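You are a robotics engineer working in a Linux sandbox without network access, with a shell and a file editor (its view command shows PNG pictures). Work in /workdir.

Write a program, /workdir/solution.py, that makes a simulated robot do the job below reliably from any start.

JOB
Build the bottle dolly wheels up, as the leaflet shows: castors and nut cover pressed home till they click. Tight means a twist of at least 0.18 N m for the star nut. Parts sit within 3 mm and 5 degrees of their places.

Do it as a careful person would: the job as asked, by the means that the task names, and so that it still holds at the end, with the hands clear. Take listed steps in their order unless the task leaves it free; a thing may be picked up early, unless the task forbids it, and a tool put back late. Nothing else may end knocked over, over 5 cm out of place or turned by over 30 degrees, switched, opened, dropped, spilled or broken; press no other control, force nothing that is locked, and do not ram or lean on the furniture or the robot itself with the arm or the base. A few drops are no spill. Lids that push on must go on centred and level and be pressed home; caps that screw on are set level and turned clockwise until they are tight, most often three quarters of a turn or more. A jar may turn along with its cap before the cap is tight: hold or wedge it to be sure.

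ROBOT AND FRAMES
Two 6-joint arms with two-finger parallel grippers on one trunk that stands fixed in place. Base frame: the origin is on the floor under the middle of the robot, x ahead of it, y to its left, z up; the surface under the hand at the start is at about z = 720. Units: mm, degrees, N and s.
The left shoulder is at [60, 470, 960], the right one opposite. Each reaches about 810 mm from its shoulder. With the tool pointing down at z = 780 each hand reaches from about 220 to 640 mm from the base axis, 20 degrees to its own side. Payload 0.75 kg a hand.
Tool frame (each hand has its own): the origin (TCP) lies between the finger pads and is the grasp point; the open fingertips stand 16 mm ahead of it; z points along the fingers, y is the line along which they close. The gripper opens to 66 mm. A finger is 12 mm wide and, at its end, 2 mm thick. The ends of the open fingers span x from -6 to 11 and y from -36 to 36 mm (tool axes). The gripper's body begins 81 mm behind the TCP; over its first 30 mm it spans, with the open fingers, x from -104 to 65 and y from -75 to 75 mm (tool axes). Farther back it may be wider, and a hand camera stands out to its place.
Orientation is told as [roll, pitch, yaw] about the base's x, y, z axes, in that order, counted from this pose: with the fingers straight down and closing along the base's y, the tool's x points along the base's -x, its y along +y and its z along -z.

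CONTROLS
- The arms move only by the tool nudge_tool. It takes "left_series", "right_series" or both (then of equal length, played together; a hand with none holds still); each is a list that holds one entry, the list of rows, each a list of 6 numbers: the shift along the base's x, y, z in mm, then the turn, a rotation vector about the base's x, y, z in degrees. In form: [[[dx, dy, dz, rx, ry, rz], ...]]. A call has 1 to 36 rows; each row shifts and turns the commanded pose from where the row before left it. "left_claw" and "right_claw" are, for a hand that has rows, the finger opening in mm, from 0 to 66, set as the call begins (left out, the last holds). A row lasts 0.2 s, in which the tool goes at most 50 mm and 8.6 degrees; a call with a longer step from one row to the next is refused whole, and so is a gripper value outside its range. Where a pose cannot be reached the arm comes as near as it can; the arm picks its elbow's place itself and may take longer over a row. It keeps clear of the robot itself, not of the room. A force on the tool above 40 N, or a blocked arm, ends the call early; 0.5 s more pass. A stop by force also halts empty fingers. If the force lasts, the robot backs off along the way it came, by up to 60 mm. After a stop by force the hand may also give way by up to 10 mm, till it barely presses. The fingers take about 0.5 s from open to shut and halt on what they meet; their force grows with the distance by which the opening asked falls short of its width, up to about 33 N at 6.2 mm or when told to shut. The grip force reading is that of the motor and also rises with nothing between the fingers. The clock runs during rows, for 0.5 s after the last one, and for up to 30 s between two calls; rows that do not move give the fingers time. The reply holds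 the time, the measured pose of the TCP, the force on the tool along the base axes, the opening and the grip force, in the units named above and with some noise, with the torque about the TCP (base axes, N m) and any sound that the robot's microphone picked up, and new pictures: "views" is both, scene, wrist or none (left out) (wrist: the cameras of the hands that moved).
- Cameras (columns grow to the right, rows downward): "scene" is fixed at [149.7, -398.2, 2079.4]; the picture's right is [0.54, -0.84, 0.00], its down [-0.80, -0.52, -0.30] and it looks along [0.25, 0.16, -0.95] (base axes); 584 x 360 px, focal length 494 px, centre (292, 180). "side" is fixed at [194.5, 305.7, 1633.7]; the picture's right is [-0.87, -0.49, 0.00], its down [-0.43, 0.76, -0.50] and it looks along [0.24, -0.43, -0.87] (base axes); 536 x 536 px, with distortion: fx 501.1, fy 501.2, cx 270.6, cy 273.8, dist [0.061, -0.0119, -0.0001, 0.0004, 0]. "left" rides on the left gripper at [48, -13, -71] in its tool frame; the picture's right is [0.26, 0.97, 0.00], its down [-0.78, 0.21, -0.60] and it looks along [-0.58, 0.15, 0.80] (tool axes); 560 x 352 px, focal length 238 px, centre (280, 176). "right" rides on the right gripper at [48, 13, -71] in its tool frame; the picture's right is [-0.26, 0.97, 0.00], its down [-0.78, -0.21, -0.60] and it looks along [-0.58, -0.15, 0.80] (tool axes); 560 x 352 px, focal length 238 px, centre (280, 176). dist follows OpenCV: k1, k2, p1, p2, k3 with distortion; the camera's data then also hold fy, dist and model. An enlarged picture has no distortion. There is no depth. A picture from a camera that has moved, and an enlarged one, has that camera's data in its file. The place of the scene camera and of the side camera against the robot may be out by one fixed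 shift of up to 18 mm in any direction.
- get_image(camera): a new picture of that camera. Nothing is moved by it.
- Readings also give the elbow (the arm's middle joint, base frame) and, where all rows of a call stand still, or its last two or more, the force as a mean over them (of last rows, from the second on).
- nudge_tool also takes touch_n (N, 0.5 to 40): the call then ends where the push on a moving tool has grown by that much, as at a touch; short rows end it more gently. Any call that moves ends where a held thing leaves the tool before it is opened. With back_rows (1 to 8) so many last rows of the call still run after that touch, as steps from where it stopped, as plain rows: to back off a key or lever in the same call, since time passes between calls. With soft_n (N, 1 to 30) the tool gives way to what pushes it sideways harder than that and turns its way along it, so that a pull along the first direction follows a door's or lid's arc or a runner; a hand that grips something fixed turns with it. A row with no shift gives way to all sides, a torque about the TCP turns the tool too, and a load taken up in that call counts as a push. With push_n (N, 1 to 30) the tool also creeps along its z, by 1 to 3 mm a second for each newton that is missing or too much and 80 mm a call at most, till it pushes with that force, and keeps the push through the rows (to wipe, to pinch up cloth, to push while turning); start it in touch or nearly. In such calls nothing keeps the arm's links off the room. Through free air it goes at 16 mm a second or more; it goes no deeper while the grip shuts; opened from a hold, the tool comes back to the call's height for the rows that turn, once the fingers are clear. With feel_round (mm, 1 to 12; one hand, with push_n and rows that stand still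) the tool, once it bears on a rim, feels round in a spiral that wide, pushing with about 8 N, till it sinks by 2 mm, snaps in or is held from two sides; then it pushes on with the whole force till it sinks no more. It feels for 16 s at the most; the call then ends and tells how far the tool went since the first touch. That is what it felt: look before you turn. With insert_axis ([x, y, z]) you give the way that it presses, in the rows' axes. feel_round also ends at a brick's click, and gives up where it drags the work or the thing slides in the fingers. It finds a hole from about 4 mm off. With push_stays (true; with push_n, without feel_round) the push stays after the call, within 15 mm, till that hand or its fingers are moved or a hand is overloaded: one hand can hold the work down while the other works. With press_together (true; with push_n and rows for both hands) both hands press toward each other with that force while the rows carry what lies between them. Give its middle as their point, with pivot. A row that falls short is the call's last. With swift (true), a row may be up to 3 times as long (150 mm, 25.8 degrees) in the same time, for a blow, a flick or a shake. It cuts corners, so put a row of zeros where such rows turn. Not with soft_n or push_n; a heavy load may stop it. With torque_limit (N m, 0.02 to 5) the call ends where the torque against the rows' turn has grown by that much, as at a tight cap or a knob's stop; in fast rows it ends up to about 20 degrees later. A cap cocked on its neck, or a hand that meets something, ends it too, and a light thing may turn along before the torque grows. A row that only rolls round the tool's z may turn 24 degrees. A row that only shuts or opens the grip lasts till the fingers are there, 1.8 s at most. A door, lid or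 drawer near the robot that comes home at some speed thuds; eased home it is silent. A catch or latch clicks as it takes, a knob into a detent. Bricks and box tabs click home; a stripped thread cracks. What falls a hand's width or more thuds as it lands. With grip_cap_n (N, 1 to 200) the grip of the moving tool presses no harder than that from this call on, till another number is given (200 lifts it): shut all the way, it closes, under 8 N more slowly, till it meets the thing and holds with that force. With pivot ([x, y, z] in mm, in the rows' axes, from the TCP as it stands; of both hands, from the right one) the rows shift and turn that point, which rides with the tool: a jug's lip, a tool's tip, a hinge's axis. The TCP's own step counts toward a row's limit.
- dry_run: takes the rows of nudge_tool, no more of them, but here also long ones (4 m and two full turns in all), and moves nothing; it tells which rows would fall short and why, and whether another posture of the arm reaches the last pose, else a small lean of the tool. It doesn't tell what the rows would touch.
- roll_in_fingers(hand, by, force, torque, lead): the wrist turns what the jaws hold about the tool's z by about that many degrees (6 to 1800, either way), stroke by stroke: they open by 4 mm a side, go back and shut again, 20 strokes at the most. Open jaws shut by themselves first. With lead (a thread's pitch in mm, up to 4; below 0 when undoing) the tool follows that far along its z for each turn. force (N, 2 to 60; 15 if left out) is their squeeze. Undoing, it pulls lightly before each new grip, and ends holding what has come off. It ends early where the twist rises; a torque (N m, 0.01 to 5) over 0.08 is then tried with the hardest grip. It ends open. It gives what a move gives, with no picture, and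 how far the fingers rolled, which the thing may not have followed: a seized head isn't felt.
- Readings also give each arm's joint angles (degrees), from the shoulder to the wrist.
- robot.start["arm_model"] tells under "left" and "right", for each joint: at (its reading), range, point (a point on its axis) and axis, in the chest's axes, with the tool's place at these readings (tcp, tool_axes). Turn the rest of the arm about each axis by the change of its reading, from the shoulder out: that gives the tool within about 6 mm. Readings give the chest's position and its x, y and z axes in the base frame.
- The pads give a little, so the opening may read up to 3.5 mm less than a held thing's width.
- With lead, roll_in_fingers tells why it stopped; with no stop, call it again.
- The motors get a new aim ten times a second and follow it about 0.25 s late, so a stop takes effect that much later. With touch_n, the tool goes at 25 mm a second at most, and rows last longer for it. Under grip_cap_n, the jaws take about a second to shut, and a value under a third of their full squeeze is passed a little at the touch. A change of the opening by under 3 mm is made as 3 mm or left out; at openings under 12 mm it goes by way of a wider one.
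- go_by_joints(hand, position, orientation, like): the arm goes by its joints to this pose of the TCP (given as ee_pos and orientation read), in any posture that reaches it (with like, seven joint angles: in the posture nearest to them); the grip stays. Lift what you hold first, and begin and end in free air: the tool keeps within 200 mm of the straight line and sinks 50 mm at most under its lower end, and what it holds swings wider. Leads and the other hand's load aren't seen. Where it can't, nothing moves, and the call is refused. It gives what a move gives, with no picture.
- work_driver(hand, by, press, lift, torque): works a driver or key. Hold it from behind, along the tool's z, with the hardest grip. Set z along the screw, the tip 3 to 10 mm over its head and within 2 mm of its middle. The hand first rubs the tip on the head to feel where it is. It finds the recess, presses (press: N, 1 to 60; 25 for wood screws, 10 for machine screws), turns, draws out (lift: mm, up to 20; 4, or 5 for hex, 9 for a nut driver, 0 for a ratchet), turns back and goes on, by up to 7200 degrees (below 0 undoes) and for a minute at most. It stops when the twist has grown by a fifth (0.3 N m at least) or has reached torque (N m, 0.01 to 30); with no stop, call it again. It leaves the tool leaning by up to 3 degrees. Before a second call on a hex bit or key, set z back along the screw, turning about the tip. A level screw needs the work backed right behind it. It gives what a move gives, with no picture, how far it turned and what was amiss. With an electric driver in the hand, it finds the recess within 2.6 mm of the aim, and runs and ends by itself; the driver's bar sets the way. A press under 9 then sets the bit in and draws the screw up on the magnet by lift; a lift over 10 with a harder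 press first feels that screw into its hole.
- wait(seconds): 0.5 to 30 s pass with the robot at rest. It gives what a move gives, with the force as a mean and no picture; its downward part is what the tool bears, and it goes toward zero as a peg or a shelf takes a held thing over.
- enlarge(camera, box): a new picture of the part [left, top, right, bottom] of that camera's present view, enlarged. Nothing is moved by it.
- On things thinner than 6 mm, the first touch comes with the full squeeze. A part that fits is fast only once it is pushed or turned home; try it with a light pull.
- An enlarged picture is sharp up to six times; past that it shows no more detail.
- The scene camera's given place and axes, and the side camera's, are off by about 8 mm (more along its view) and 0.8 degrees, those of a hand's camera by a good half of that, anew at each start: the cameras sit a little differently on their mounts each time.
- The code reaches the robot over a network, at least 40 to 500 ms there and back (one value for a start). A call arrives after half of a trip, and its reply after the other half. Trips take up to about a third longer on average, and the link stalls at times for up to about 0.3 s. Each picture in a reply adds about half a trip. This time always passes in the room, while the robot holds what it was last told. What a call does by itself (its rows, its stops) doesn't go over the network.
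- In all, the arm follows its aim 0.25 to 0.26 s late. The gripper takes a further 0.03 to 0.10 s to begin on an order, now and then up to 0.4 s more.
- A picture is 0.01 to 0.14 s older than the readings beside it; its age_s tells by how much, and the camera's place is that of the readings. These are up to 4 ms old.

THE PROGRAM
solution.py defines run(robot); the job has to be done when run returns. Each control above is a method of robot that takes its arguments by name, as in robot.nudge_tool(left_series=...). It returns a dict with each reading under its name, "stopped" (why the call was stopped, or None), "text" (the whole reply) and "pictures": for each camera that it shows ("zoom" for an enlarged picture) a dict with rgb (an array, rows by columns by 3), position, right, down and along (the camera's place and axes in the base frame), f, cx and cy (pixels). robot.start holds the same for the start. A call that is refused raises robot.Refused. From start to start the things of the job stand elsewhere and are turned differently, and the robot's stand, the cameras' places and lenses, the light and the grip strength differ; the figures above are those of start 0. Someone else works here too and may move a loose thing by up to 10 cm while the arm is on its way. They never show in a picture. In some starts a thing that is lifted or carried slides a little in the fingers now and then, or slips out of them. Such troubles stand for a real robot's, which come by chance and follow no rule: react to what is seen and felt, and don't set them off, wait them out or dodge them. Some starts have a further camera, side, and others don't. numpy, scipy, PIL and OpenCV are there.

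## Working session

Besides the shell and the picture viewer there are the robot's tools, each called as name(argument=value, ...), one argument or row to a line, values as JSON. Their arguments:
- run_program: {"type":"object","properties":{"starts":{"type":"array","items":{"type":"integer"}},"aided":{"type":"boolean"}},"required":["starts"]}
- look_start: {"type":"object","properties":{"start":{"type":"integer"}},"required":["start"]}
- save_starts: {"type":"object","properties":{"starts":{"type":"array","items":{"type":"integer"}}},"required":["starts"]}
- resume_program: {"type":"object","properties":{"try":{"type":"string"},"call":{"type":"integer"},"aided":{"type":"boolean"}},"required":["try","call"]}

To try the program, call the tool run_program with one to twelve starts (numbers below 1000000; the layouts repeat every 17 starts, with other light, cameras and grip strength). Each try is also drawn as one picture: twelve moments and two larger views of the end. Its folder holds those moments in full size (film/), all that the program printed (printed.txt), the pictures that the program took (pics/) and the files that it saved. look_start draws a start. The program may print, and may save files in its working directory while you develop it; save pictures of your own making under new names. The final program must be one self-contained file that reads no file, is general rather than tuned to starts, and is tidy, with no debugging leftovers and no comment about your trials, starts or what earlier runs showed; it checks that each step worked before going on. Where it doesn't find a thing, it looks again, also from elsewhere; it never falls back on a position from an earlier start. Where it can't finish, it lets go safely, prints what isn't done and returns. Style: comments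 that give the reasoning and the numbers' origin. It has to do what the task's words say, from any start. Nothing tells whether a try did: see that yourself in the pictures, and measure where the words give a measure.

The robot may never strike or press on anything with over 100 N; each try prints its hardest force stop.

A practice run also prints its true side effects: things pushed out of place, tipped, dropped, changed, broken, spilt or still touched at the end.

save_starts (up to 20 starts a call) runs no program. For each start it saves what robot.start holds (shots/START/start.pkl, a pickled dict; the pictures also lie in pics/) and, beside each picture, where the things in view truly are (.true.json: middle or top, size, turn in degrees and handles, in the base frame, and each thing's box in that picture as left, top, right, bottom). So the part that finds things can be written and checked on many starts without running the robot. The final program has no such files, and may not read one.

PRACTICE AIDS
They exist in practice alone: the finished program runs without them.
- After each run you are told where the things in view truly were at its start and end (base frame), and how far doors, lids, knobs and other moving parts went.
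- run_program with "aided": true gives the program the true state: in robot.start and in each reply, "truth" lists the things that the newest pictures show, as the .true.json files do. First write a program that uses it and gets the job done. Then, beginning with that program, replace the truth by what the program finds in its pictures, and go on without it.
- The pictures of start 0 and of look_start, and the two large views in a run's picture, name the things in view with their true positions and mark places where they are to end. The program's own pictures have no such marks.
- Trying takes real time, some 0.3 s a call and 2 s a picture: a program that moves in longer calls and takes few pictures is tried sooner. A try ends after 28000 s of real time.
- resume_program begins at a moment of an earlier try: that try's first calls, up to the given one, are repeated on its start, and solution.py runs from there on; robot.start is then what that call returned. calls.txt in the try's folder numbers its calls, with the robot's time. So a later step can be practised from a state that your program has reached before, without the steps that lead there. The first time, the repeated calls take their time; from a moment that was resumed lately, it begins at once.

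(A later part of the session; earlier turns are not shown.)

```bash
cd /workdir; cat src/a_geom.py src/b_shape.py src/c_parts.py
```

```text
import copy
import functools
import itertools
import re

import cv2
import numpy as np
from scipy.optimize import least_squares
from scipy.spatial import ConvexHull, cKDTree
from scipy.spatial.transform import Rotation

# ---------------------------------------------------------------------------------------------
# Geometry. Poses are 4 x 4 matrices, lengths mm, angles degrees.
# ---------------------------------------------------------------------------------------------

UP = np.array([0.0, 0.0, 1.0])
DOWN_AXES = np.diag([-1.0, 1.0, -1.0])  # the tool's axes at orientation [0, 0, 0]


def unit(v):
    v = np.asarray(v, float)
    return v / np.maximum(np.linalg.norm(v, axis=-1, keepdims=True), 1e-12)


def rot(vector):
    return Rotation.from_rotvec(np.asarray(vector, float), degrees=True).as_matrix()


def rotvec(matrix):
    return Rotation.from_matrix(matrix).as_rotvec(degrees=True)


def about(axis, angle):
    """Rotation about the x, y or z axis (0, 1, 2); the angle may be an array."""
    angle = np.radians(np.asarray(angle, float))
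    i, j = (axis + 1) % 3, (axis + 2) % 3
    m = np.zeros(angle.shape + (3, 3))
    m[..., axis, axis] = 1
    m[..., i, i] = m[..., j, j] = np.cos(angle)
    m[..., j, i] = np.sin(angle)
    m[..., i, j] = -np.sin(angle)
    return m


def rx(angle):
    return about(0, angle)


def ry(angle):
    return about(1, angle)


def rz(angle):
    return about(2, angle)


def pose(position=(0, 0, 0), axes=None):
    position = np.asarray(position, float)
    axes = np.eye(3) if axes is None else np.asarray(axes)
    t = np.zeros(np.broadcast_shapes(position.shape[:-1], axes.shape[:-2]) + (4, 4))
    t[..., :3, :3], t[..., :3, 3], t[..., 3, 3] = axes, position, 1
    return t


def inv(t):
    back = np.swapaxes(t[..., :3, :3], -1, -2)
    return pose(-(back @ t[..., :3, 3:])[..., 0], back)


def place(t, points):
    return np.asarray(points, float) @ t[:3, :3].T + t[:3, 3]


def shifted(t, shift):
    return pose(shift) @ t


def turned(t, vector, centre):
    """The pose t, turned by a rotation vector about a point."""
    return pose(centre, rot(vector)) @ pose(-np.asarray(centre, float)) @ t


def heading(v):
    return np.degrees(np.arctan2(v[..., 1], v[..., 0]))


def wrap(angle, period=360.0):
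    return (angle + period / 2) % period - period / 2


def angle_between(a, b):
    return np.degrees(np.arccos(np.clip(np.sum(unit(a) * unit(b), -1), -1, 1)))


def swing(a, b):
    """The smallest rotation vector that takes direction a to direction b."""
    return unit(np.cross(a, b)) * angle_between(a, b)


def nearest_turn(where, like, repeats):
    """A pose turned about its own z, by whole steps of so many to a turn (0: by any amount), to
    come nearest to another."""
    turn = heading((where[:3, :3].T @ like[:3, :3])[:, 0])
    return where @ pose(axes=rz(turn - wrap(turn, 360 / repeats) if repeats else turn))


def circle(radius, centre=(0, 0), start=0.0, end=360.0, step=10.0):
    a = np.radians(np.linspace(start, end, int(np.ceil(abs(end - start) / step)) + 1))
    return np.stack([np.cos(a), np.sin(a)], 1) * radius + centre


def prism(outline, low, high):
    return np.vstack([np.c_[outline, np.full(len(outline), float(z))] for z in (low, high)])


def lathe(profile, centre=(0, 0), step=10.0):
    """Corners of a body of revolution about z from its (radius, height) pairs."""
    return np.vstack([prism(circle(r, centre, step=step)[:-1], z, z) for r, z in profile])


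def box(x, y, z):
    return np.array(list(itertools.product(x, y, z)), float)


# ---------------------------------------------------------------------------------------------
# Shapes: unions of convex solids, with samples along the edges that a picture can show.
# ---------------------------------------------------------------------------------------------

PAINTS = ('yellow', 'blue', 'brown', 'wood', 'dark', 'tyre', 'grey')


class Shape:
    """A part's model. Each solid is (corners, colour); each hole is the (centre, radius, normal)
    of a round rim in one of its faces, or up to 2 mm under it."""

    def __init__(self, solids, holes=(), spacing=1.5, crispness=1.0):
        self.crispness = crispness  # how much better than most shapes' its edges show
        self.corners, self.planes, self.colours, self._sketches = [], [], [], {}
        edges, skin = [], []
        for corners, colour in solids:
            hull = ConvexHull(np.unique(np.round(corners, 6), axis=0))
            self.corners.append(hull.points[hull.vertices])
            self.planes.append(np.unique(np.round(hull.equations, 5), axis=0))
            self.colours.append(colour)
            edges += self._hull_edges(hull)
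            skin.append(self._hull_skin(hull, 2 * spacing))
        for centre, radius, normal in holes:
            normal = np.array(normal, float)
            axes = rot(swing(UP, normal)) if normal[2] > -0.99 else rx(180)
            rim = np.c_[circle(radius), np.zeros(37)] @ axes.T + centre
            edges += [(a, b, normal, normal, True) for a, b in zip(rim, rim[1:])]
        self._sample_edges(edges, spacing)
        self.skin, self.skin_normals = (np.vstack(c) for c in zip(*skin))
        self.skin_colours = np.repeat(self.colours, [len(s[0]) for s in skin])
        outer = self.depth(self.skin + 0.2 * self.skin_normals) < 0
        self.skin, self.skin_normals = self.skin[outer], self.skin_normals[outer]
        self.skin_colours = self.skin_colours[outer]
        every = np.vstack(self.corners)
        self.hull = every[ConvexHull(every).vertices]
        self.centre = (every.min(0) + every.max(0)) / 2
        self.radius = np.linalg.norm(every - self.centre, axis=1).max()

    @staticmethod
    def _hull_edges(hull):
        """Edges as (end, end, normal, normal, sharp). A soft edge shows only as an outline."""
        found = []
        for face, others in enumerate(hull.neighbors):
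            for opposite, other in enumerate(others):
                n1, n2 = hull.equations[face, :3], hull.equations[other, :3]
                if other > face and n1 @ n2 < 0.9999:
                    a, b = hull.points[np.delete(hull.simplices[face], opposite)]
                    found.append((a, b, n1, n2, n1 @ n2 < 0.8))
        return found

    @staticmethod
    def _hull_skin(hull, spacing):
        """Points spread evenly over the surface, with their normals."""
        a, b, c = np.moveaxis(hull.points[hull.simplices], 1, 0)
        area = np.cumsum(np.linalg.norm(np.cross(b - a, c - a), axis=1) / 2)
        k = np.arange(int(area[-1] / spacing ** 2) + 1) + 0.5
        face = np.searchsorted(area, k / len(k) * area[-1])
        u, v = np.sqrt(k * 0.7548776662 % 1)[:, None], (k * 0.5698402910 % 1)[:, None]
        return a[face] * (1 - u) + (b[face] * (1 - v) + c[face] * v) * u, hull.equations[face, :3]

    def _sample_edges(self, edges, spacing):
        a, b, n1, n2, sharp = (np.array(c) for c in zip(*edges))
        length = np.linalg.norm(b - a, axis=1)
        count = np.maximum(1, np.round(length / spacing).astype(int))
        e = np.repeat(np.arange(len(a)), count)
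        part = np.concatenate([(np.arange(n) + 0.5) / n for n in count])[:, None]
        points = a[e] + (b - a)[e] * part
        # Drop what is buried, and seams where two solids are flush: there, material fills half
        # of a small ring round the edge.
        across = np.cross(unit(b - a), n1)[e]
        ring = circle(0.3, start=15, end=345, step=30)
        rim = (n1 == n2).all(1)[e]
        surface = points + n1[e] * (rim * np.clip(self.depth(points), 0, 2))[:, None]
        filled = sum(self.depth(surface + u * n1[e] + v * across) > 0 for u, v in ring)
        keep = (filled < len(ring)) & ~(sharp[e] & (filled == len(ring) // 2) & ~rim)
        e = e[keep]
        self.points, self.surface, self.tangents = points[keep], surface[keep], unit(b - a)[e]
        self.normals, self.sharp = np.stack([n1[e], n2[e]]), sharp[e]
        self.lengths = (length / count)[e]

    def depth(self, points, least=-4.0):
        """How far each point lies inside the shape; below 0, down to least, about how far outside."""
        depth = np.full(len(points), least)
        for corners, planes in zip(self.corners, self.planes):
            near = np.maximum(corners.min(0) - points, points - corners.max(0)).max(1) < -least
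            depth[near] = np.maximum(depth[near], -(points[near] @ planes[:, :3].T + planes[:, 3]).max(1))
        return depth

    def distance(self, points, limit):
        """About how far outside the nearest of the points is, if that is less than limit."""
        points = points[np.linalg.norm(points - self.centre, axis=1) < self.radius + max(limit, 0)]
        for corners, planes in zip(self.corners, self.planes) if len(points) else ():
            near = points[np.maximum(corners.min(0) - points, points - corners.max(0)).max(1) < limit]
            limit = (near @ planes[:, :3].T + planes[:, 3]).max(1).min(initial=limit)
        return limit

    def hides(self, eye, points, swell=-0.15):
        """Whether the shape, grown by swell, lies between the eye and each point."""
        hidden = np.zeros(len(points), bool)
        rays = eye - points
        for corners, planes in zip(self.corners, self.planes):
            middle = corners.mean(0)
            size = np.linalg.norm(corners - middle, axis=1).max() + max(swell, 0)
            off = np.linalg.norm(np.cross(middle - points, unit(rays)), axis=1)
            near = np.flatnonzero(~hidden & (off < size))
            height = points[near] @ planes[:, :3].T + planes[:, 3] - swell
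            slope = rays[near] @ planes[:, :3].T
            cut = -height / np.where(np.abs(slope) < 1e-9, 1e-9, slope)
            enters = np.where(slope < -1e-9, cut, 0).max(1, initial=0)
            leaves = np.where(slope >= -1e-9, cut, 1).min(1, initial=1)
            hidden[near] = enters < leaves
        return hidden

    def visible_edges(self, eye):
        front = np.sum(self.normals * unit(eye - self.points), 2) > 0.02
        seen = np.flatnonzero(np.where(self.sharp, front.any(0), front[0] != front[1]))
        return seen[~self.hides(eye, self.surface[seen])]

    def visible_skin(self, eye):
        seen = np.flatnonzero(np.sum(self.skin_normals * unit(eye - self.skin), 1) > 0.25)
        return seen[~self.hides(eye, self.skin[seen])]

    def sketch(self, eye):
        """A few edge and skin samples that show from about this direction, with the skin samples'
        paints and weights. They are kept, since a search asks for the same directions again."""
        key = tuple(np.round(unit(eye - self.centre) * 6).astype(int))
        if key not in self._sketches:
            eye = self.centre + unit(key) * np.linalg.norm(eye - self.centre)
            edges, skin = self.visible_edges(eye), self.visible_skin(eye)
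            groups = [skin[self.skin_colours[skin] == paint] for paint in PAINTS]
            groups = [thinned(g, min(24, int(2 * len(g) ** 0.5))) for g in groups]
            paints = np.repeat(np.arange(len(PAINTS)), [len(g) for g in groups])
            self._sketches[key] = (thinned(edges, 90), np.concatenate(groups), paints,
                                   np.full(len(paints), 1 / max(len(paints), 1)))
        return self._sketches[key]


def thinned(items, count):
    return items[np.linspace(0, len(items) - 1, min(count, len(items))).astype(int)]


# ---------------------------------------------------------------------------------------------
# The parts, with dimensions measured from close pictures. Each has its origin at the bottom, on
# its axis, and z up as it sits in the finished dolly.
# ---------------------------------------------------------------------------------------------

TABLE = 720.0  # as the task gives it; the calibration measures heights from here
TRAY_FLOOR = 4.0
ARM_RADIUS, SOCKET_X, DOLLY_RADIUS = 88.4, 49.0, 152.4
DECK = 27.0  # the height of the hub's boss and of the mounted arms
STEM, AXLE = 18.0, np.array([10.0, 0.0, 52.0])  # of a castor


def hub_solids():
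    rim, half_slot = 62.0, 15.7
    solids = [lathe([(rim, 0), (rim, 5.2)], step=6), lathe([(16.9, 5.2), (16.9, 26.8)]),
              lathe([(6.5, 26.8), (6.5, 49.4), (5.6, 51)], step=15)]
    corner = np.degrees(np.arcsin(half_slot / rim))
    wedge = np.vstack([circle(rim, start=corner, end=72 - corner, step=6),
                       circle(half_slot / np.sin(np.radians(36)), start=36, end=36)])
    for k in range(5):
        solids += [prism(wedge, 5.2, 26.6) @ rz(72 * k).T,
                   lathe([(3.95, 5.2), (3.95, 23.3), (3.3, 24.6)], (42.2, 0), step=20) @ rz(72 * k).T]
    return [(s, 'grey') for s in solids], []


def arm_solids():
    outline = np.vstack([circle(15.3, (SOCKET_X, 0), -90, 90), [(-64.4, 15.3), (-64.4, -15.3)]])
    return ([(prism(outline, 5.2, DECK), 'blue'), (lathe([(15.3, 0), (15.3, 5.2)], (SOCKET_X, 0)), 'blue')],
            [((-46.2, 0, DECK), 4.5, UP), ((SOCKET_X, 0, DECK - 1.4), 5.6, UP)])


def plate_solids():
    return ([(lathe([(52, 0), (52, 4)], step=6), 'grey'), (lathe([(18.7, 4), (18.7, 15)]), 'grey')],
            [((0, 0, 15), 7.2, UP)])


def nut_solids():
    point = np.array([(0, 0), (14.9, 8.6), (22.3, 2), (22.3, -2), (14.9, -8.6)])
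    solids = [lathe([(23, 0), (23, 2)]), lathe([(6.5, 14.5), (6.5, 21)], step=15)]
    solids += [prism(point, 2, 14.5) @ rz(60 * k).T for k in range(6)]
    return [(s, 'dark') for s in solids], []


def cover_solids():
    return [(lathe([(14, 0), (14, 8.8), (13.8, 9.5), (13.2, 10)]), 'yellow')], []


def castor_solids():
    """The wheel trails towards +x and its axle lies along y."""
    axle = AXLE[::2]
    ear = np.vstack([circle(10.5, (7.8, 49.3), 0, 180, 15), [(-12, 25), (13.6, 25)]])
    tread = [(16.9 + 3.1 * np.cos(a), side * (6 + 3.1 * np.sin(a)))
             for a in np.radians([0, 22, 45, 68, 90]) for side in (1, -1)]
    sideways = [(prism(ear, 11.1, 13.8), 'dark'), (prism(ear, -11.1, -13.8), 'dark'),
                (lathe(tread, axle), 'tyre'), (lathe([(13.5, -9.5), (13.5, 9.5)], axle), 'yellow'),
                (lathe([(3, -14.8), (3, 14.8)], axle, 30), 'steel')]
    solids = [(corners @ rx(90).T, paint) for corners, paint in sideways]
    return solids + [(lathe([(4.3, 0), (5.5, 1.5), (5.5, STEM)], step=20), 'steel'),
                     (lathe([(13, STEM), (13, 23.6)], step=15), 'steel'),
                     (box((-12, 13.6), (-11.1, 11.1), (25, 27.7)), 'dark')], []


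def tray_solids():
    solids = [box((-155.5, 155.5), (-103.5, 103.5), (0, TRAY_FLOOR))]
    for side in (1, -1):
        solids += [box((side * 155.5, side * 153.5), (-103.5, 103.5), (TRAY_FLOOR, 11)),
                   box((-153.5, 153.5), (side * 103.5, side * 101.5), (TRAY_FLOOR, 11))]
    return [(s, 'brown') for s in solids], []


def rack_solids():
    """The tray that also holds the block with the castors' holes."""
    holes = [(34.7, -62), (34.7, 0), (34.7, 62), (106.5, -31), (106.5, 31)]
    return (tray_solids()[0] + [(box((9.4, 134.4), (-97.3, 97.3), (TRAY_FLOOR, 24)), 'wood')],
            [((x, y, 24), 6, UP) for x, y in holes])


class Kind:
    """A kind of thing: its model, how often it repeats in a turn about z (0: it is round), and
    its usual and its rare stances, each as groups of (turns, height of what it stands on)."""

    def __init__(self, name, model, spacing, repeats, usual, rare=(), crispness=1.0):
        self.name, self.model, self.repeats = name, model, repeats
        self.shape = Shape(*model, spacing, crispness)
        self.usual, self.rare = ([pose([0, 0, TABLE + floor - (self.shape.hull @ r[2]).min()], r)
                                  for turns, floor in groups for r in turns] for groups in (usual, rare))

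    def nearest_twin(self, where, like):
        """Of the poses that look the same as this one, the one nearest to another."""
        return nearest_turn(where, like, self.repeats)


def yawed(step, leans=(np.eye(3),), span=360):
    return [rz(a) @ lean for a in np.arange(0, span, step) for lean in leans]


LEVEL = [np.eye(3)]
LYING = yawed(15, [ry(tilt) @ rz(roll) for tilt in (70, 90, 110) for roll in range(0, 360, 30)])
HUB = Kind('hub', hub_solids(), 1.5, 5, [(yawed(8, span=72), 0)])
# A loose arm slopes by nearly 3 degrees, since its round end stands on the socket's boss.
ARM = Kind('arm', arm_solids(), 1.5, 1, [(yawed(6, [ry(-2.6)]), 3)],
           [(yawed(6, [rx(90), rx(-90), rx(180)]), 2), (yawed(6), 20), (yawed(6, [ry(12), ry(-14)]), 0)], 1.15)
PLATE = Kind('clamp plate', plate_solids(), 1.5, 0, [(LEVEL, 4)], [(LEVEL, 26), (yawed(30, [rx(12)]), 2)])
NUT = Kind('star nut', nut_solids(), 1.0, 6, [(yawed(12, span=60), 4)],
           [(yawed(12, span=60), 28), (yawed(30, [rx(158), rx(90)]), 2)])
COVER = Kind('nut cover', cover_solids(), 1.0, 0, [(LEVEL, 4)], [(LEVEL, 28), (yawed(20, [rx(90)], 180), 2)])
CASTOR = Kind('castor', castor_solids(), 1.0, 1, [(yawed(15), 6), (LYING, 2)], [(LYING, 24)], 1.12)
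WHEEL, FORK = (Shape([solid for solid in CASTOR.model[0] if solid[1] in paints], spacing=1.0)
               for paints in (('tyre', 'yellow'), ('dark',)))
TRAY = Kind('arm tray', tray_solids(), 4.0, 2, [(yawed(4, span=180), 0)])
RACK = Kind('castor tray', rack_solids(), 4.0, 1, [(yawed(4), 0)], crispness=0.9)


def assembly(members):
    """The kind of thing that (kind, pose) pairs make together."""
    solids = [(place(at, corners), paint) for kind, at in members for corners, paint in kind.model[0]]
    holes = [(place(at, centre), radius, at[:3, :3] @ normal)
             for kind, at in members for centre, radius, normal in kind.model[1]]
    return Kind('dolly', (solids, holes), 2.0, 1, [(yawed(3), 0)])


# The gripper in its tool frame, from the task's figures and from pictures of it. A finger is a
# wedge whose inner face, at y = 0, leans outward behind the pad.
FINGER_CORNERS = np.vstack([box((-6, 6), (0, 2), (16,)), box((-11, 12), (0, 9), (-2,)),
                            box((-22, 25), (3, 24), (-40,)), box((-28, 33), (4, 27), (-52, -66)),
                            box((-24, 28), (4, 27), (-80,))])
FINGERS = [Shape([(FINGER_CORNERS * [1, side, 1], 'dark')], spacing=2.5) for side in (1, -1)]
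PALM = Shape([(box((-37, 37), (-79, 79), (-108, -78)), 'dark'),    # the fingers' rail
              (box((-40, 40), (-32, 32), (-235, -108)), 'dark'),   # the wrist
              (box((-113, -40), (-29, 29), (-153, -106)), 'dark'),  # the bracket behind
              (box((37, 69), (-26, 26), (-97, -70)), 'dark')],     # the camera
             spacing=6.0)
FOREARM = Shape([(box((-40, 40), (-40, 40), (-330, 30)), 'dark')], spacing=10.0)
# The deck that the arms stand on reaches out over the table's edge. The size of their feet and
# columns is that which dry runs keep clear.
ROBOT_DECK = Shape([(box((-260, 188), (-610, 610), (780, 836)), 'dark')]
                   + [(box((60 - half, 60 + half), (y - half, y + half), (836, top)), 'dark')
                      for y in (-470, 470) for half, top in ((106, 912), (72, 975))], spacing=60.0)
# The leaflet is an A3 card that leans back by 27 degrees; a somewhat steeper wall stands for it.
WALL_LEAN = 20.0
WALL = Shape([(box((0, 200), (-330, 330), (-100, 330)) @ ry(WALL_LEAN).T, 'white')], spacing=60.0)
```

```bash
cd /workdir; cat src/d_vision.py
```

```text
# ---------------------------------------------------------------------------------------------
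# Vision: parts are found by matching their models' edges and colours to a picture.
# ---------------------------------------------------------------------------------------------

def ramp(value, low, high):
    return np.clip((value - low) / (high - low), 0, 1)


def camera_pose(data):
    u, _, v = np.linalg.svd(np.array([data['right'], data['down'], data['along']]).T)
    return pose(data['position'], u @ v)


def sample(image, pixels):
    pixels = pixels.astype(np.float32)
    return cv2.remap(image, pixels[..., 0], pixels[..., 1], cv2.INTER_LINEAR,
                     borderMode=cv2.BORDER_REPLICATE)


class View:
    """A camera's lens and pose, and the (shape, pose) pairs that may be in the way of what is
    looked for."""

    def __init__(self, data, camera, blockers=()):
        self.pose, self.blockers = camera, list(blockers)
        self.f, self.centre = data['f'], np.array([data['cx'], data['cy']]) - 0.5
        self.size = np.array(data['rgb'].shape[1::-1])

    def project(self, points):
        v = (points - self.pose[:3, 3]) @ self.pose[:3, :3]
        return v[..., :2] / np.maximum(v[..., 2:], 1e-3) * self.f + self.centre

    def shows(self, points):
        """Which of the points are in the frame and not hidden."""
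        pixels = self.project(points)
        free = ((pixels > 3) & (pixels < self.size - 4)).all(1)
        for shape, where in self.blockers:
            back = inv(where)
            free[free] = ~shape.hides(place(back, self.pose[:3, 3]), place(back, points[free]), 0.8)
        return free

    def scale(self, point):
        """Pixels per mm at a point."""
        return self.f / max((point - self.pose[:3, 3]) @ self.pose[:3, 2], 1)


class Picture(View):
    """A view with its undistorted image. The data's white is the colour in which this camera
    sees the grey hub, once that is known."""

    def __init__(self, data, camera, blockers=()):
        super().__init__(data, camera, blockers)
        self.rgb, self.white = data['rgb'], data.get('white')
        # On a log scale an edge is as strong in shade as in sunlight.
        self.log = cv2.GaussianBlur(np.log(self.rgb.astype(np.float32) + 25), (0, 0), 0.8)

    def smooth(self):
        return cv2.GaussianBlur(self.rgb.astype(np.float32) + 8, (0, 0), 0.8)

    def colours(self):
        """For each paint, how well each pixel suits it. Against the hub's grey, the warmth is about
        -0.35 for blue, 0.07 for the wood, 0.24 for the trays and 0.55 for yellow."""
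        white, cast = (135, 0.15) if self.white is None else (self.white, 0)
        r, g, b = np.moveaxis(self.smooth / np.float32(white), 2, 0)
        warmth, gold, light = (r - b) / (r + b), (g - b) / (g + b), (r + g + b) / 3
        neutral = ramp(np.abs(warmth - 0.01) - cast, 0.15, 0.07)
        glare = 0.12 * ramp(self.smooth[..., 0], 225, 255)
        return {'yellow': ramp(gold + glare, 0.18, 0.28) * ramp(r, 0.45, 0.7),
                'blue': ramp(warmth, -0.06, -0.16),
                'brown': ramp(warmth, 0.12, 0.18) * ramp(gold, 0.27, 0.21),
                'wood': ramp(warmth, 0.0, 0.04) * ramp(warmth, 0.18, 0.12) * ramp(light, 0.3, 0.5),
                'dark': ramp(light, 0.9, 0.62) * ramp(np.abs(warmth), 0.22, 0.13),
                'tyre': neutral * ramp(light, 0.3, 0.5) * ramp(light, 1.5, 1.2),
                'grey': neutral * ramp(light, 0.4, 0.65)}

    def skin_pixels(self, shape, where):
        """The skin samples that show, and where."""
        index = shape.visible_skin(place(inv(where), self.pose[:3, 3]))
        index = index[self.shows(place(where, shape.skin[index]))]
        return index, self.project(place(where, shape.skin[index]))

    def tint(self, shape, where):
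        return np.median(sample(self.smooth, self.skin_pixels(shape, where)[1][None])[0], 0)

    def behind(self, blockers):
        """The same picture, knowing of more things in the way."""
        picture = copy.copy(self)
        picture.colours, picture.blockers = self.colours, self.blockers + list(blockers)
        return picture


def offset(a, b, centre):
    """Shift and turn, about the body's point centre, that take pose b to pose a."""
    return np.r_[place(a, centre) - place(b, centre), rotvec(a[:3, :3] @ b[:3, :3].T)]


def moved(t, step, centre):
    return shifted(turned(t, step[3:], place(t, centre)), step[:3])


class Sighting:
    """A fitted pose. edges and colour are the shares of the visible edges and surface that the
    picture bears out, and weakest is that share among the edges of the worst direction. seen is the
    share of the edges that were in view, and information is the inverse covariance of the pose
    that the picture alone gives."""

    def __init__(self, where, edges=0.0, weakest=0.0, colour=0.0, seen=0.0, information=None):
        self.pose, self.edges, self.weakest, self.colour, self.seen = where, edges, weakest, colour, seen
        self.information = information

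    @property
    def score(self):
        return (2 * self.edges + self.colour) / 3


def edge_evidence(picture, shape, where, width):
    """Searches a band along each visible model edge for steps in brightness. Returns the places of
    the steps (pixels), their strengths (0 to 1), how a change of pose moves each edge, each
    sample's length and direction in the picture, and the share of the edges in view."""
    index = shape.visible_edges(place(inv(where), picture.pose[:3, 3]))
    free = picture.shows(place(where, shape.points[index]))
    seen = shape.lengths[index][free].sum() / max(shape.lengths[index].sum(), 1e-9)
    index = index[free]
    if len(index) < 12:
        return None
    points = place(where, shape.points[index])
    pixels = picture.project(points)
    along = (picture.project(points + 0.1 * shape.tangents[index] @ where[:3, :3].T) - pixels) * 10
    lengths, along = np.linalg.norm(along, axis=1) * shape.lengths[index], unit(along)
    across = along[:, ::-1] * [1, -1]
    reach = int(2.5 * width + 4)
    steps = np.arange(-reach, reach + 1)
    line = pixels[:, None] + steps[:, None] * across[:, None]
    profile = sum(sample(picture.log, line + k * along[:, None]) for k in (-1.5, 0, 1.5)) / 3
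    slope = np.linalg.norm(profile[:, 2:] - profile[:, :-2], axis=2) / 2
    a, b, c = slope[:, :-2], slope[:, 1:-1], slope[:, 2:]
    peak = (b > a) & (b >= c)
    places = steps[2:-2] + peak * 0.5 * (a - c) / np.minimum(a - 2 * b + c, -1e-9)
    # 0.03 a pixel is over the grain; but the wider the band, the more grains would outvote an edge.
    strengths = peak * b ** 2 / (b ** 2 + 0.03 ** 2 * width ** 1.3)
    v = place(inv(picture.pose), points)
    pull = np.c_[across, -np.sum(across * v[:, :2], 1) / v[:, 2]] * picture.f / v[:, 2:]
    pull = pull @ picture.pose[:3, :3].T
    jacobian = np.c_[pull, np.radians(np.cross(points - place(where, shape.centre), pull))]
    return places, strengths, jacobian, lengths, heading(along), seen


def colour_match(picture, shape, where):
    index, pixels = picture.skin_pixels(shape, where)
    # A face that is seen at a slant mirrors the light, so it counts for less.
    facing = np.sum(shape.skin_normals[index] * unit(place(inv(where), picture.pose[:3, 3]) - shape.skin[index]), 1)
    shares, weights = [0.0], [1e-3]
    for paint, suits in picture.colours.items():
        own = shape.skin_colours[index] == paint
        if own.any():
            shares.append(np.average(sample(suits, pixels[own][None])[0], weights=facing[own] ** 2))
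            weights.append(own.sum() ** 0.5)  # small patches tell as much as they can
    return np.average(shares, weights=weights)


def fit(picture, shape, where, spread, prior=None, capture=4.0):
    """Fits a pose to the picture's edges, from at most about capture mm off. The edges pull
    first from afar and then from ever nearer. spread is the doubt about the prior pose: six
    standard deviations along and about the base's axes, or a covariance."""
    prior = where if prior is None else prior
    spread = np.asarray(spread, float)
    stiffness = np.diag(spread ** -2) if spread.ndim == 1 else np.linalg.inv(spread)
    skin = place(where, shape.skin)
    middle = skin[np.linalg.norm(picture.project(skin) - picture.size / 2, axis=1).argmin()]
    widest = np.clip(capture * picture.scale(middle) / 1.5, 1.5, 14)
    for width in np.geomspace(widest, 1.0, 2 + int(np.log(widest) / np.log(1.7))):
        evidence = edge_evidence(picture, shape, where, width)
        if evidence is None:
            return Sighting(where)
        places, strengths, jacobian, lengths, directions, seen = evidence
        pull_back, step = stiffness @ offset(prior, where, shape.centre), np.zeros(6)
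        for _ in range(6):
            votes = strengths * np.exp(-0.5 * ((places - (jacobian @ step)[:, None]) / width) ** 2)
            total = votes.sum(1)
            # Errors along an edge go together: count one measurement for every 20 pixels.
            weights = total / (total + 0.3) * lengths / 20 / (0.7 * width) ** 2
            information = jacobian.T @ (jacobian * weights[:, None])
            targets = np.sum(votes * places, 1) / (total + 1e-9)
            step = np.linalg.solve(information + stiffness, jacobian.T @ (weights * targets) + pull_back)
        where = moved(where, step, shape.centre)
    support = (strengths * np.exp(-0.5 * ((places - (jacobian @ step)[:, None]) / 1.2) ** 2)).max(1)
    support /= shape.crispness
    bins = lengths * (np.cos(np.radians(directions - np.arange(0, 180, 30)[:, None])) ** 4 + 0.02)
    return Sighting(where, np.average(support, weights=lengths), np.min(bins @ support / bins.sum(1)),
                    colour_match(picture, shape, where), seen, information)


def castor_from_behind(picture, guesses, spread):
    """A good guess for a castor that is seen from behind. Only a few close and parallel edges then
    tell its turn about the axle, and a plain fit catches the wrong ones. So the wheel is fitted by
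    itself, and the dark fork's back edge is sought round it."""
    where = max((fit(picture.behind([(FORK, guess)]), WHEEL, guess, spread) for guess in guesses),
                key=lambda sighting: sighting.score).pose
    turns = pose(AXLE, ry(np.arange(-30, 30, 0.2))) @ pose(-AXLE)
    for settled in (False, True):
        where = fit(picture, CASTOR.shape, where, spread, capture=0).pose if settled else where
        edges = np.array([place(where @ turn, box((-12,), range(-12, 13), (25,))) for turn in turns])
        # The highlights on the steel collar must not count for more than any light ground.
        light = np.minimum(sample(picture.smooth, picture.project(edges)).max(2), 1.1 * picture.white.max())
        where = where @ turns[10 + np.convolve(light.mean(1), [1] * 10 + [0] + [-1] * 10, 'valid').argmax()]
    return where


def plan_features(picture, centre, height, half, grain):
    """The picture as seen on a level plane at this height, in cells of grain mm: eight layers
    for edges by their direction, then one for each paint."""
    ticks = np.arange(-half, half + 1) * grain
    grid = np.stack([*np.meshgrid(ticks + centre[0], ticks + centre[1], indexing='ij'),
                     np.full((len(ticks),) * 2, height)], -1)
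    pixels = picture.project(grid)
    blur = max(0.3, 0.4 * grain * picture.scale(np.r_[centre[:2], height]))
    plan = sample(cv2.GaussianBlur(picture.log, (0, 0), blur), pixels)
    gx, gy = cv2.Sobel(plan, -1, 0, 1) / 8, cv2.Sobel(plan, -1, 1, 0) / 8
    energy = np.sum(gx * gx + gy * gy, 2) + 0.04 ** 2
    c, s = np.sum(gx * gx - gy * gy, 2) / energy, np.sum(2 * gx * gy, 2) / energy
    edges = [np.maximum(c * np.cos(a) + s * np.sin(a), 0) ** 2 for a in np.arange(8) * np.pi / 4]
    edges = np.array([cv2.GaussianBlur(cv2.dilate(e.astype(np.float32), None), (0, 0), 0.8) for e in edges])
    paints = [sample(cv2.GaussianBlur(p, (0, 0), blur), pixels) for p in picture.colours.values()]
    # Print and clutter have edges in all directions, so only the excess in one direction counts.
    layers = np.concatenate([1.5 * (edges - 0.7 * edges.mean(0)), paints]).astype(np.float32)
    coarse = grid[::4, ::4]
    free = picture.shows(coarse.reshape(-1, 3)).reshape(coarse.shape[:2])
    hidden = ~np.kron(free, np.ones((4, 4), bool))[:len(ticks), :len(ticks)]
    layers[:8, hidden], layers[8:, hidden] = 0.15, 0.3
    return layers


def template(picture, shape, where, height, grain):
    """The layers, cells (from the shape's centre) and weights at which plan_features should be
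    high when the shape has this pose."""
    eye, middle = picture.pose[:3, 3], place(where, shape.centre)
    edges, skin, paints, weights = shape.sketch(place(inv(where), eye))

    def on_plane(points):
        points = place(where, points)
        return (eye + (points - eye) * (height - eye[2]) / (points[:, 2:] - eye[2]) - middle)[:, :2]

    spots = on_plane(shape.points[edges])
    ways = heading(on_plane(shape.points[edges] + 0.1 * shape.tangents[edges]) - spots) + 90
    layers = np.r_[np.round(ways / 22.5) % 8, 8 + paints].astype(int)
    cells = np.round(np.vstack([spots, on_plane(shape.skin[skin])]) / grain).astype(int)
    return layers, cells, np.r_[np.full(len(edges), 0.6 / len(edges)), 0.4 * weights].astype(np.float32)


def sweep(picture, shape, stances, centre, reach, count):
    """Tries each stance (a pose, of which the turn and height count) at every place within
    reach of centre, and returns the count best as (score, pose)."""
    grain = np.clip(shape.radius / 22, 1.0, 2.5)
    height = np.mean([place(s, shape.centre)[2] for s in stances])
    # One template serves for a tile so small that the view's direction changes by 10 degrees.
    distance = np.linalg.norm(picture.pose[:3, 3] - [*centre[:2], height])
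    tiles = int(np.ceil(reach / (0.18 * distance)))
    span = int(np.ceil(reach / tiles / grain / 2)) * 2
    rim = int(2.2 * shape.radius / grain)
    half = span + rim
    i, j = (a.ravel() for a in np.meshgrid(*[np.arange(-span, span + 1, 2 if reach > 15 else 1)] * 2))
    found = []
    for tile in itertools.product((np.arange(tiles) * 2 + 1 - tiles) * reach / tiles, repeat=2):
        middle = np.r_[np.asarray(centre[:2]) + tile, height]
        corners = middle + box((-span * grain, 0, span * grain), (-span * grain, 0, span * grain), (0,))
        if not picture.shows(corners).any():
            continue
        layers, side = plan_features(picture, middle, height, half, grain).ravel(), 2 * half + 1
        best, which, poses = np.full(len(i), -1.0), np.zeros(len(i), int), []
        for k, stance in enumerate(stances):
            poses.append(shifted(stance, [*(middle - place(stance, shape.centre))[:2], 0]))
            kinds, cells, weights = template(picture, shape, poses[-1], height, grain)
            cells = np.clip(cells, -rim, rim) + half
            scores = layers[(i * side + j)[:, None] + ((kinds * side + cells[:, 0]) * side + cells[:, 1])] @ weights
            top = scores.argmax()
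            found.append((scores[top], shifted(poses[k], [i[top] * grain, j[top] * grain, 0])))
            which[scores > best], best = k, np.maximum(best, scores)
        for _ in range(count):
            top = best.argmax()
            found.append((best[top], shifted(poses[which[top]], [i[top] * grain, j[top] * grain, 0])))
            best[np.hypot(i - i[top], j - j[top]) * grain < 14] = -1
    return sorted(found, key=lambda f: -f[0])
```

```bash
cd /workdir; cat src/e_hand.py src/f_bench.py
```

```text
# ---------------------------------------------------------------------------------------------
# The arms. Link lengths and joint ranges are those of robot.start["arm_model"].
# ---------------------------------------------------------------------------------------------

SHOULDERS = {'left': np.array([60.0, 470.0, 960.0]), 'right': np.array([60.0, -470.0, 960.0])}
LENSES = {'left': np.array([48.1, -12.7, -71.0]), 'right': np.array([48.1, 12.7, -71.0])}  # in the tool's frame
UPPER_ARM, FOREARM_LENGTH, HAND_LENGTH = np.array([60.0, 0.0, 300.0]), 300.0, 199.7
# The ranges less a margin, which also keeps the elbow and the wrist from standing straight.
LOWEST, HIGHEST = np.array([-120, -45, 26, -150, 14, -171]), np.array([120, 67, 150, 150, 120, 171])
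# How far each joint trails its aim because of friction, as measured in free air.
PLAY = np.array([0.22, 0.6, 0.45, 0.14, 0.12, 0.3])
STIFFNESS = np.array([60, 265, 227, 10, 37, 10])  # N m per radian


class Setback(Exception):
    """A step did not work; it may be worth another attempt."""


class NoGrip(Setback):
    """A hand cannot get at a thing as it lies."""


class Lost(Setback):
    """A thing has left the fingers, or is not to be seen near its last place."""

    def __init__(self, thing):
        super().__init__(f'lost track of the {thing.kind.name}')
        self.thing = thing


def forearm(side, q):
    """The forearm's pose, with its origin at the wrist."""
    upper = rz(q[..., 0]) @ ry(q[..., 1])
    lower = upper @ ry(q[..., 2])
    return pose(SHOULDERS[side] + upper @ UPPER_ARM + lower[..., 2] * FOREARM_LENGTH, lower)


def forward(side, q):
    wrist = pose(axes=rz(q[..., 3]) @ ry(q[..., 4]) @ rz(q[..., 5]))
    return forearm(side, q) @ wrist @ pose([0, 0, HAND_LENGTH])


def inverse(side, t):
    """The joint angles, elbow up and wrist bent down, for tool poses. Where a pose is too far,
    the elbow comes out straight, which is outside its range."""
    w = t[..., :3, 3] - t[..., :3, 2] * HAND_LENGTH - SHOULDERS[side]
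    upper, kink = np.linalg.norm(UPPER_ARM), np.arctan2(UPPER_ARM[0], UPPER_ARM[2])
    cosine = (np.sum(w * w, -1) - upper ** 2 - FOREARM_LENGTH ** 2) / (2 * upper * FOREARM_LENGTH)
    bend = np.arccos(np.clip(cosine, -1, 1))
    pitch = (np.arctan2(np.hypot(w[..., 0], w[..., 1]), w[..., 2])
             - np.arctan2(FOREARM_LENGTH * np.sin(bend), upper + FOREARM_LENGTH * np.cos(bend)))
    a, b, c = heading(w), np.degrees(pitch - kink), np.degrees(bend + kink)
    m = np.swapaxes(rz(a) @ ry(b + c), -1, -2) @ t[..., :3, :3]
    return np.stack([a, b, c, heading(m[..., 2]), np.degrees(np.arccos(np.clip(m[..., 2, 2], -1, 1))),
                     heading(m[..., 2, :] * [-1, 1, 1])], -1)


def sag(q):
    """How far its own weight bends the shoulder and the elbow, as measured in free air."""
    upper, lower = np.sin(np.radians([q[1] + 11, q[1] + q[2]]))
    return np.array([0, 0.9 * upper + 0.42 * lower, 0.47 * lower, 0, 0, 0])


def bend(side, q, force):
    """How far beyond a posture the joints must aim for the tool to push with a force there."""
    levers = (forward(side, q + 0.01 * np.eye(6)) - forward(side, q))[:, :3, 3] / np.radians(0.01)
    return np.degrees(levers @ force / 1000 / STIFFNESS)


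def strain(q):
    """A cost for postures near the ends of the joints' ranges; infinite beyond them."""
    room = np.minimum(q - LOWEST, HIGHEST - q) / [10, 8, 16, 30, 20, 12]
    return np.where((room > 0).all(-1), np.sum(np.clip(1 - room, 0, 1) ** 2, -1), np.inf)


class Hand:
    """One arm. q is what its joints read; the true angles are q + offsets, and base is a
    shift that makes it agree with the other arm. aim is the posture that its motors were last
    given, from which the next rows are counted."""

    def __init__(self, robot, side):
        self.robot, self.side = robot, side
        self.offsets, self.base, self.calibrated = np.zeros(6), np.zeros(3), False
        # The thing in the fingers, its pose in the tool's frame and its width between them; the
        # sort of grip, and the one that was meant.
        self.load, self.hold, self.girth, self.grips, self.meant = None, None, 0.0, None, None
        self.clicked = False  # whether a click was heard since it last reached for a thing
        # The readings and the camera's data tell the tool's place up to 1.2 mm apart, by a fixed bias.
        self.lens, self.bias = dict(robot.start['pictures'][side]), np.zeros(3)
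        self.take(robot.start)
        self.bias = camera_pose(self.lens)[:3, 3] - place(self.tool, LENSES[side])
        self.take(robot.start)
        self.mount = self.given_mount = inv(self.tool) @ camera_pose(self.lens)
        self.aim, self.opening = self.q - sag(self.q), self.width

    def take(self, reply):
        """Takes over the readings of a reply."""
        axes = Rotation.from_euler('xyz', reply[self.side + '_orientation'], degrees=True).as_matrix()
        self.read(pose(reply[self.side + '_ee_pos'] + self.bias, axes @ DOWN_AXES))
        self.width = reply[self.side + '_grip_width']
        self.force = np.array(reply[self.side + '_wrist_force'])
        self.moment = np.array(reply[self.side + '_moment'])
        self.stopped = reply.get('stopped')
        self.clicked |= bool(re.search('heard:.*(snap|click)', reply.get('text', '')))

    def read(self, tool):
        self.q = inverse(self.side, tool)
        if self.load:
            self.load.pose = self.tool @ self.hold

    @property
    def tool(self):
        return self.tool_at(self.q)

    def tool_at(self, q):
        return shifted(forward(self.side, q + self.offsets), self.base)

    def joints(self, tool):
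        return inverse(self.side, shifted(tool, -self.base)) - self.offsets

    def strain(self, tool):
        q = self.joints(tool)
        return np.where(q[..., 2] + self.offsets[2] > 22, strain(q), np.inf)

    def play(self, aims, rest=0, opening=None, **options):
        """Sends the motors through these aims, then holds still for some rows. Returns whether
        all rows ran."""
        poses = forward(self.side, np.array([self.aim, *aims]))
        rows = [np.round(offset(b, a, np.zeros(3)), 4).tolist() for a, b in zip(poses, poses[1:])]
        rows += [[0.0] * 6] * rest
        if opening is not None:
            self.opening = options[self.side + '_claw'] = float(np.clip(opening, 0, 66))
        for first in range(0, len(rows), 36):
            self.take(self.robot.nudge_tool(**{self.side + '_series': [rows[first:first + 36]]}, **options))
            if self.stopped:  # the robot then aims at where the hand is
                self.aim = self.q
                return False
        self.aim = np.array([self.aim, *aims])[-1]
        return True

    def in_rows(self, aims, pace):
        """These aims with as many more between them as keep the rows within pace mm, and within
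        the 8.6 degrees that a row may turn."""
        rows = [self.aim]
        for aim in aims:
            last = rows[-1]
            for count in itertools.count(1):
                part = np.linspace(last, aim, count + 1)
                poses = forward(self.side, part)
                turns = Rotation.from_matrix(poses[1:, :3, :3] @ np.swapaxes(poses[:-1, :3, :3], 1, 2))
                if (np.linalg.norm(np.diff(poses[:, :3, 3], axis=0), axis=1).max() <= pace
                        and np.degrees(turns.magnitude().max()) <= min(8.4, 2 + pace / 3)):
                    break
            rows += list(part[1:])
        return rows[1:]

    def follow(self, path, pace=45.0, rest=0, opening=None):
        """Goes through these postures in free air, aiming off by each joint's sag and play."""
        aims, last, lead = [], self.q, np.clip((self.aim + sag(self.q) - self.q) / PLAY, -1, 1)
        for q in path:
            lead = np.clip(lead + (q - last) / 0.15, -1, 1)
            aims.append(q - sag(q) + lead * PLAY)
            last = q
        self.check(self.play(self.in_rows(aims, pace), rest, opening))
        # In free air the true aim is near the reading, even where the robot could not follow a row.
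        self.aim = np.clip(self.aim, *(self.q - sag(self.q) + side * (3 * PLAY + 0.5) for side in (-1, 1)))

    def check(self, completed):
        if self.load and self.width < self.girth - 6:
            thing, self.load = self.load, None
            self.grip(self.girth + 16)
            raise Lost(thing)
        if not completed:
            raise Setback(f'the {self.side} hand was stopped: {self.stopped}')

    def straight(self, tool, step=25.0):
        """The postures along a straight line from here to a pose."""
        change = offset(tool, self.tool, np.zeros(3))
        count = int(max(np.linalg.norm(change[:3]) / step, np.linalg.norm(change[3:]) / 7)) + 1
        return [self.joints(moved(self.tool, change * k / count, np.zeros(3))) for k in range(1, count + 1)]

    def shift(self, *steps, pace=8.0, rest=1, **options):
        """Shifts the aim without turning it. Against something, each mm gives about a newton."""
        poses, at = [], forward(self.side, self.aim)
        for step in steps:
            count = int(np.linalg.norm(step) / pace) + 1
            poses += [shifted(at, np.multiply(step, k / count)) for k in range(1, count + 1)]
            at = poses[-1]
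        return self.play(inverse(self.side, np.array(poses)), rest, **options)

    def relax(self):
        """Aims at where the hand is, so that it neither pushes nor jumps when it lets go."""
        self.play(self.in_rows([self.q - sag(self.q)], 8.0), 1)

    def press(self, tools, push, pace=6.0, **options):
        """Goes through poses at which something holds the tool up, pushing down with a force.
        Aiming the tool deeper would also tilt it, as the shoulder gives more than the wrist; so
        each joint aims ahead by its own share."""
        aims = [q - sag(q) + bend(self.side, q, -push * UP) for q in self.joints(np.array(tools))]
        return self.play(self.in_rows(aims, pace), 2, **options)

    def axes_of_approach(self, tool, way):
        """Sideways, outward from the shoulder, and way itself, bent a little if that spares
        the elbow from dragging."""
        outward = unit(forearm(self.side, self.joints(tool))[:3, 3] - SHOULDERS[self.side])
        if abs(way @ outward) < 0.1:
            way = unit(way - outward * (way @ outward))
        return np.array([unit(np.cross(outward, way)), unit(outward - way * (way @ outward)), way])

    def run_up(self, aim, axes):
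        """Backs straight off and comes up to an aim. The swerve leaves the waist and the elbow free of
        tension, and the straight part takes up the shoulder's play."""
        stops = [shifted(aim, np.dot([swerve, swerve, -back], axes))
                 for back, swerve in ((22, -5), (22, -5), (16, 1.5), (12, 1.5), (8, 0), (4, 0), (0, 0))]
        here = forward(self.side, self.aim)
        clear = shifted(here, -axes[2] * np.clip(12 - axes[2] @ (aim - here)[:3, 3], 0, 12))
        aims = inverse(self.side, np.array([clear] + stops))
        self.check(self.play([*self.in_rows(aims[:2], 25.0), *aims[2:]]))

    def line_up(self, tool, way, distance, point=(0, 0, 0), within=0.5):
        """Gets ready to move a point of the tool into this pose, along way, from a distance.
        Returns the step that then remains.

        Friction lets the hand stop some mm off, and swallows small corrections or even reverses
        them. But the same run-up gives the same miss; so the hand repeats its run-up, aiming off
        by the last miss."""
        axes = self.axes_of_approach(tool, way)
        start = shifted(tool, -axes[2] * distance)
        goal = self.joints(start)
        lead = np.clip((goal - self.joints(shifted(start, -8 * axes[2]))) / PLAY, -1, 1) * PLAY
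        aim, gain = forward(self.side, goal - sag(goal) + lead), 1.0
        for attempt in range(8):
            self.run_up(aim, axes)
            miss = offset(start, self.tool, point)
            if attempt < 2 and np.linalg.norm(miss[3:]) > 0.9:  # turns go in steps of over half a degree
                aim = moved(aim, miss, point)
            elif np.all(np.abs(axes[:2] @ miss[:3]) < np.array([1, 1.8]) * within * (1 + attempt / 6)):
                break
            else:  # run-ups scatter by 0.4 mm, so later misses count for less
                aim, gain = shifted(aim, gain * miss[:3]), max(0.4, 0.6 * gain)
        if abs(axes[2] @ miss[:3]) < 1.5:  # what was learnt here also serves the next moves
            self.aim = self.aim + 0.7 * (self.q - sag(self.q) + lead - self.aim)
        return axes[2] * (axes[2] @ offset(tool, self.tool, point)[:3])

    def grip(self, opening):
        self.play([], 1, opening)

    def squared(self, hold):
        """The pads draw a part into their middle and square it to them."""
        point = self.meant[:3, 3]
        return moved(hold, offset(inv(self.meant), hold, point) * [0, 1, 0, 1, 0, 1], point)

    def fingers(self, tool=None, opening=None):
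        tool, opening = self.tool if tool is None else tool, self.width if opening is None else opening
        return [(finger, tool @ pose([0, side * opening / 2, 0])) for finger, side in zip(FINGERS, (1, -1))]

    def body(self, q):
        return [(PALM, self.tool_at(q)), (FOREARM, shifted(forearm(self.side, q + self.offsets), self.base))]

    def picture(self, points):
        """A picture from this hand's camera, enlarged about these points. Its data tell the
        present pose."""
        data = enlarged(self.robot, self.side, self.lens, self.tool @ self.mount, points)
        self.read(camera_pose(data) @ inv(self.given_mount))
        return Picture(data, self.tool @ self.mount, self.fingers())


def enlarged(robot, name, lens, camera, points):
    """The part of a camera's view that holds these points. Enlarged pictures are free of
    distortion and stay sharp up to six times."""
    size, v = np.array(lens['rgb'].shape[1::-1], float), place(inv(camera), points)
    pixels = np.clip(v[:, :2] / np.maximum(v[:, 2:], 5) * lens['f'] + [lens['cx'], lens['cy']], 0, size)
    half = size / 2 * np.clip(np.max(np.ptp(pixels, axis=0) / size), 1 / 6, 1)
    middle = np.clip((pixels.min(0) + pixels.max(0)) / 2, half, size - half)
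    reply = robot.enlarge(camera=name, box=np.r_[middle - half, middle + half].round(1).tolist())
    return dict(reply['pictures']['zoom'], white=lens.get('white'))


# ---------------------------------------------------------------------------------------------
# The bench: what is known to be where, and moving the hands among it.
# ---------------------------------------------------------------------------------------------

PARKED = {'left': np.array([40.0, -25, 115, 0, 80, 0]), 'right': np.array([-40.0, -25, 115, 0, 80, 0])}
ROOM = 20.0  # kept free in travel, where the hand lags and cuts corners


class Thing:
    def __init__(self, kind, where):
        self.kind, self.shape, self.pose = kind, kind.shape, where
        self.source = where  # from where it was last picked up
        self.stray = False  # whether it has fallen or been moved, and may lie in the way
        self.failed = []  # grips that did not work on it

    @property
    def centre(self):
        return place(self.pose, self.shape.centre)

    @property
    def tilt(self):
        return angle_between(self.pose[:3, 2], UP)

    @property
    def at_rest(self):
        """The pose, levelled if the thing can only stand on the table."""
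        if self.kind in (TRAY, RACK, HUB) or self.kind.name == 'dolly':
            return pose([*self.pose[:2, 3], TABLE], rz(heading(self.pose[:3, 0])))
        return self.pose

    def surround(self, reach):
        """Points that span the thing and this much round it."""
        corners = box((-reach, reach), (-reach, reach), (0,))
        return (place(self.pose, self.shape.hull)[:, None] + corners).reshape(-1, 3)


def cheapest(costs, count):
    """The indices of the lowest costs, without infinite ones."""
    return np.argsort(costs, None)[:min(count, np.isfinite(costs).sum())]


def travel_time(a, b):
    """Roughly, in seconds: the wrist turns by 42 degrees a second, the big joints by 25."""
    return np.max(np.abs(a - b) / [25, 25, 30, 42, 42, 42], -1)


class Bench:
    def __init__(self, robot):
        self.robot = robot
        self.left, self.right = Hand(robot, 'left'), Hand(robot, 'right')
        self.things = []
        self.wall, self.first_x = None, None  # the leaflet's pose, and how far off the hub was found
        # Until the parts are known, the hands keep above the tallest: a castor in its block.
        self.floor = TABLE + 78

    def other(self, hand):
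        return self.left if hand is self.right else self.right

    def all(self, kind):
        return [thing for thing in self.things if thing.kind is kind]

    def obstacles(self, hand, ignore=()):
        other = self.other(hand)
        fixed = [(ROBOT_DECK, pose())] + ([] if self.wall is None else [(WALL, self.wall)])
        return ([(t.shape, t.pose) for t in self.things if t is not hand.load and t not in ignore]
                + fixed + other.fingers() + other.body(other.q))

    def gap(self, parts, obstacles, limit=ROOM):
        """The least distance of these (shape, pose) pairs from the table and the obstacles."""
        points = np.vstack([place(where, shape.skin) for shape, where in parts])
        limit = min(limit, points[:, 2].min() - self.floor)
        for shape, where in obstacles:
            if any(np.linalg.norm(place(at, part.centre) - place(where, shape.centre))
                   < part.radius + shape.radius + limit for part, at in parts):
                limit = shape.distance(place(inv(where), points), limit)
        return limit

    def room(self, hand, q, opening=None, ignore=(), loaded=True):
        tool = hand.tool_at(q)
        parts = hand.fingers(tool, opening) + hand.body(q)
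        if loaded and hand.load:
            parts.append((hand.load.shape, tool @ hand.hold))
        return self.gap(parts, self.obstacles(hand, ignore))

    def passes(self, hand, stops, opening, room):
        """Whether the way through these postures has so much room, except near its tight ends."""
        path = np.vstack([np.linspace(a, b, int(travel_time(a, b) * 10) + 2)[1:] for a, b in zip(stops, stops[1:])])
        tips = hand.tool_at(path)[:, :3, 3]
        needed = np.full(len(path), room - 0.1)
        for end in (stops[0], stops[-1]):
            away = np.linalg.norm(tips - hand.tool_at(end)[:3, 3], axis=1)
            needed = np.minimum(needed, self.room(hand, end, opening) - 2 + away * room / 100)
        return all(self.room(hand, q, opening) >= least for q, least in zip(path, needed))

    def detours(self, hand, goal):
        def raised(q, height, ahead=0):
            tool = hand.tool_at(q)
            inward = unit((SHOULDERS[hand.side] - tool[:3, 3]) * [1, 1, 0])
            ways = [shifted(tool, height * (UP + share * inward) + [ahead, 0, 0]) for share in (0, 0.3, 0.7)]
            return [hand.joints(way) for way in ways if np.isfinite(hand.strain(way))][:1]

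        yield []
        for height, ahead in ((30, 0), (70, 0), (30, 40), (130, 0), (90, 70), (200, 0)):
            up, down = raised(hand.q, height, ahead), raised(goal, height, ahead)
            yield from (up, down, up + down)
        yield raised(hand.q, 100) + [PARKED[hand.side]] + raised(goal, 100)

    def go(self, hand, goal, rest=0, opening=None):
        """Takes a hand to a posture by the shortest way that is free; slowly, if it is tight."""
        widest = max(hand.width, opening or 0)
        for room, pace in ((ROOM, 45), (ROOM / 3, 15)):
            for stops in self.detours(hand, goal):
                if self.passes(hand, [hand.q, *stops, goal], widest, room):
                    return hand.follow([*stops, goal], pace, rest, opening)
        raise Setback(f'the {hand.side} hand has no free way')

    def park(self, *hands):
        for hand in hands:
            if travel_time(hand.q, PARKED[hand.side]) > 0.2:
                self.go(hand, PARKED[hand.side])
```

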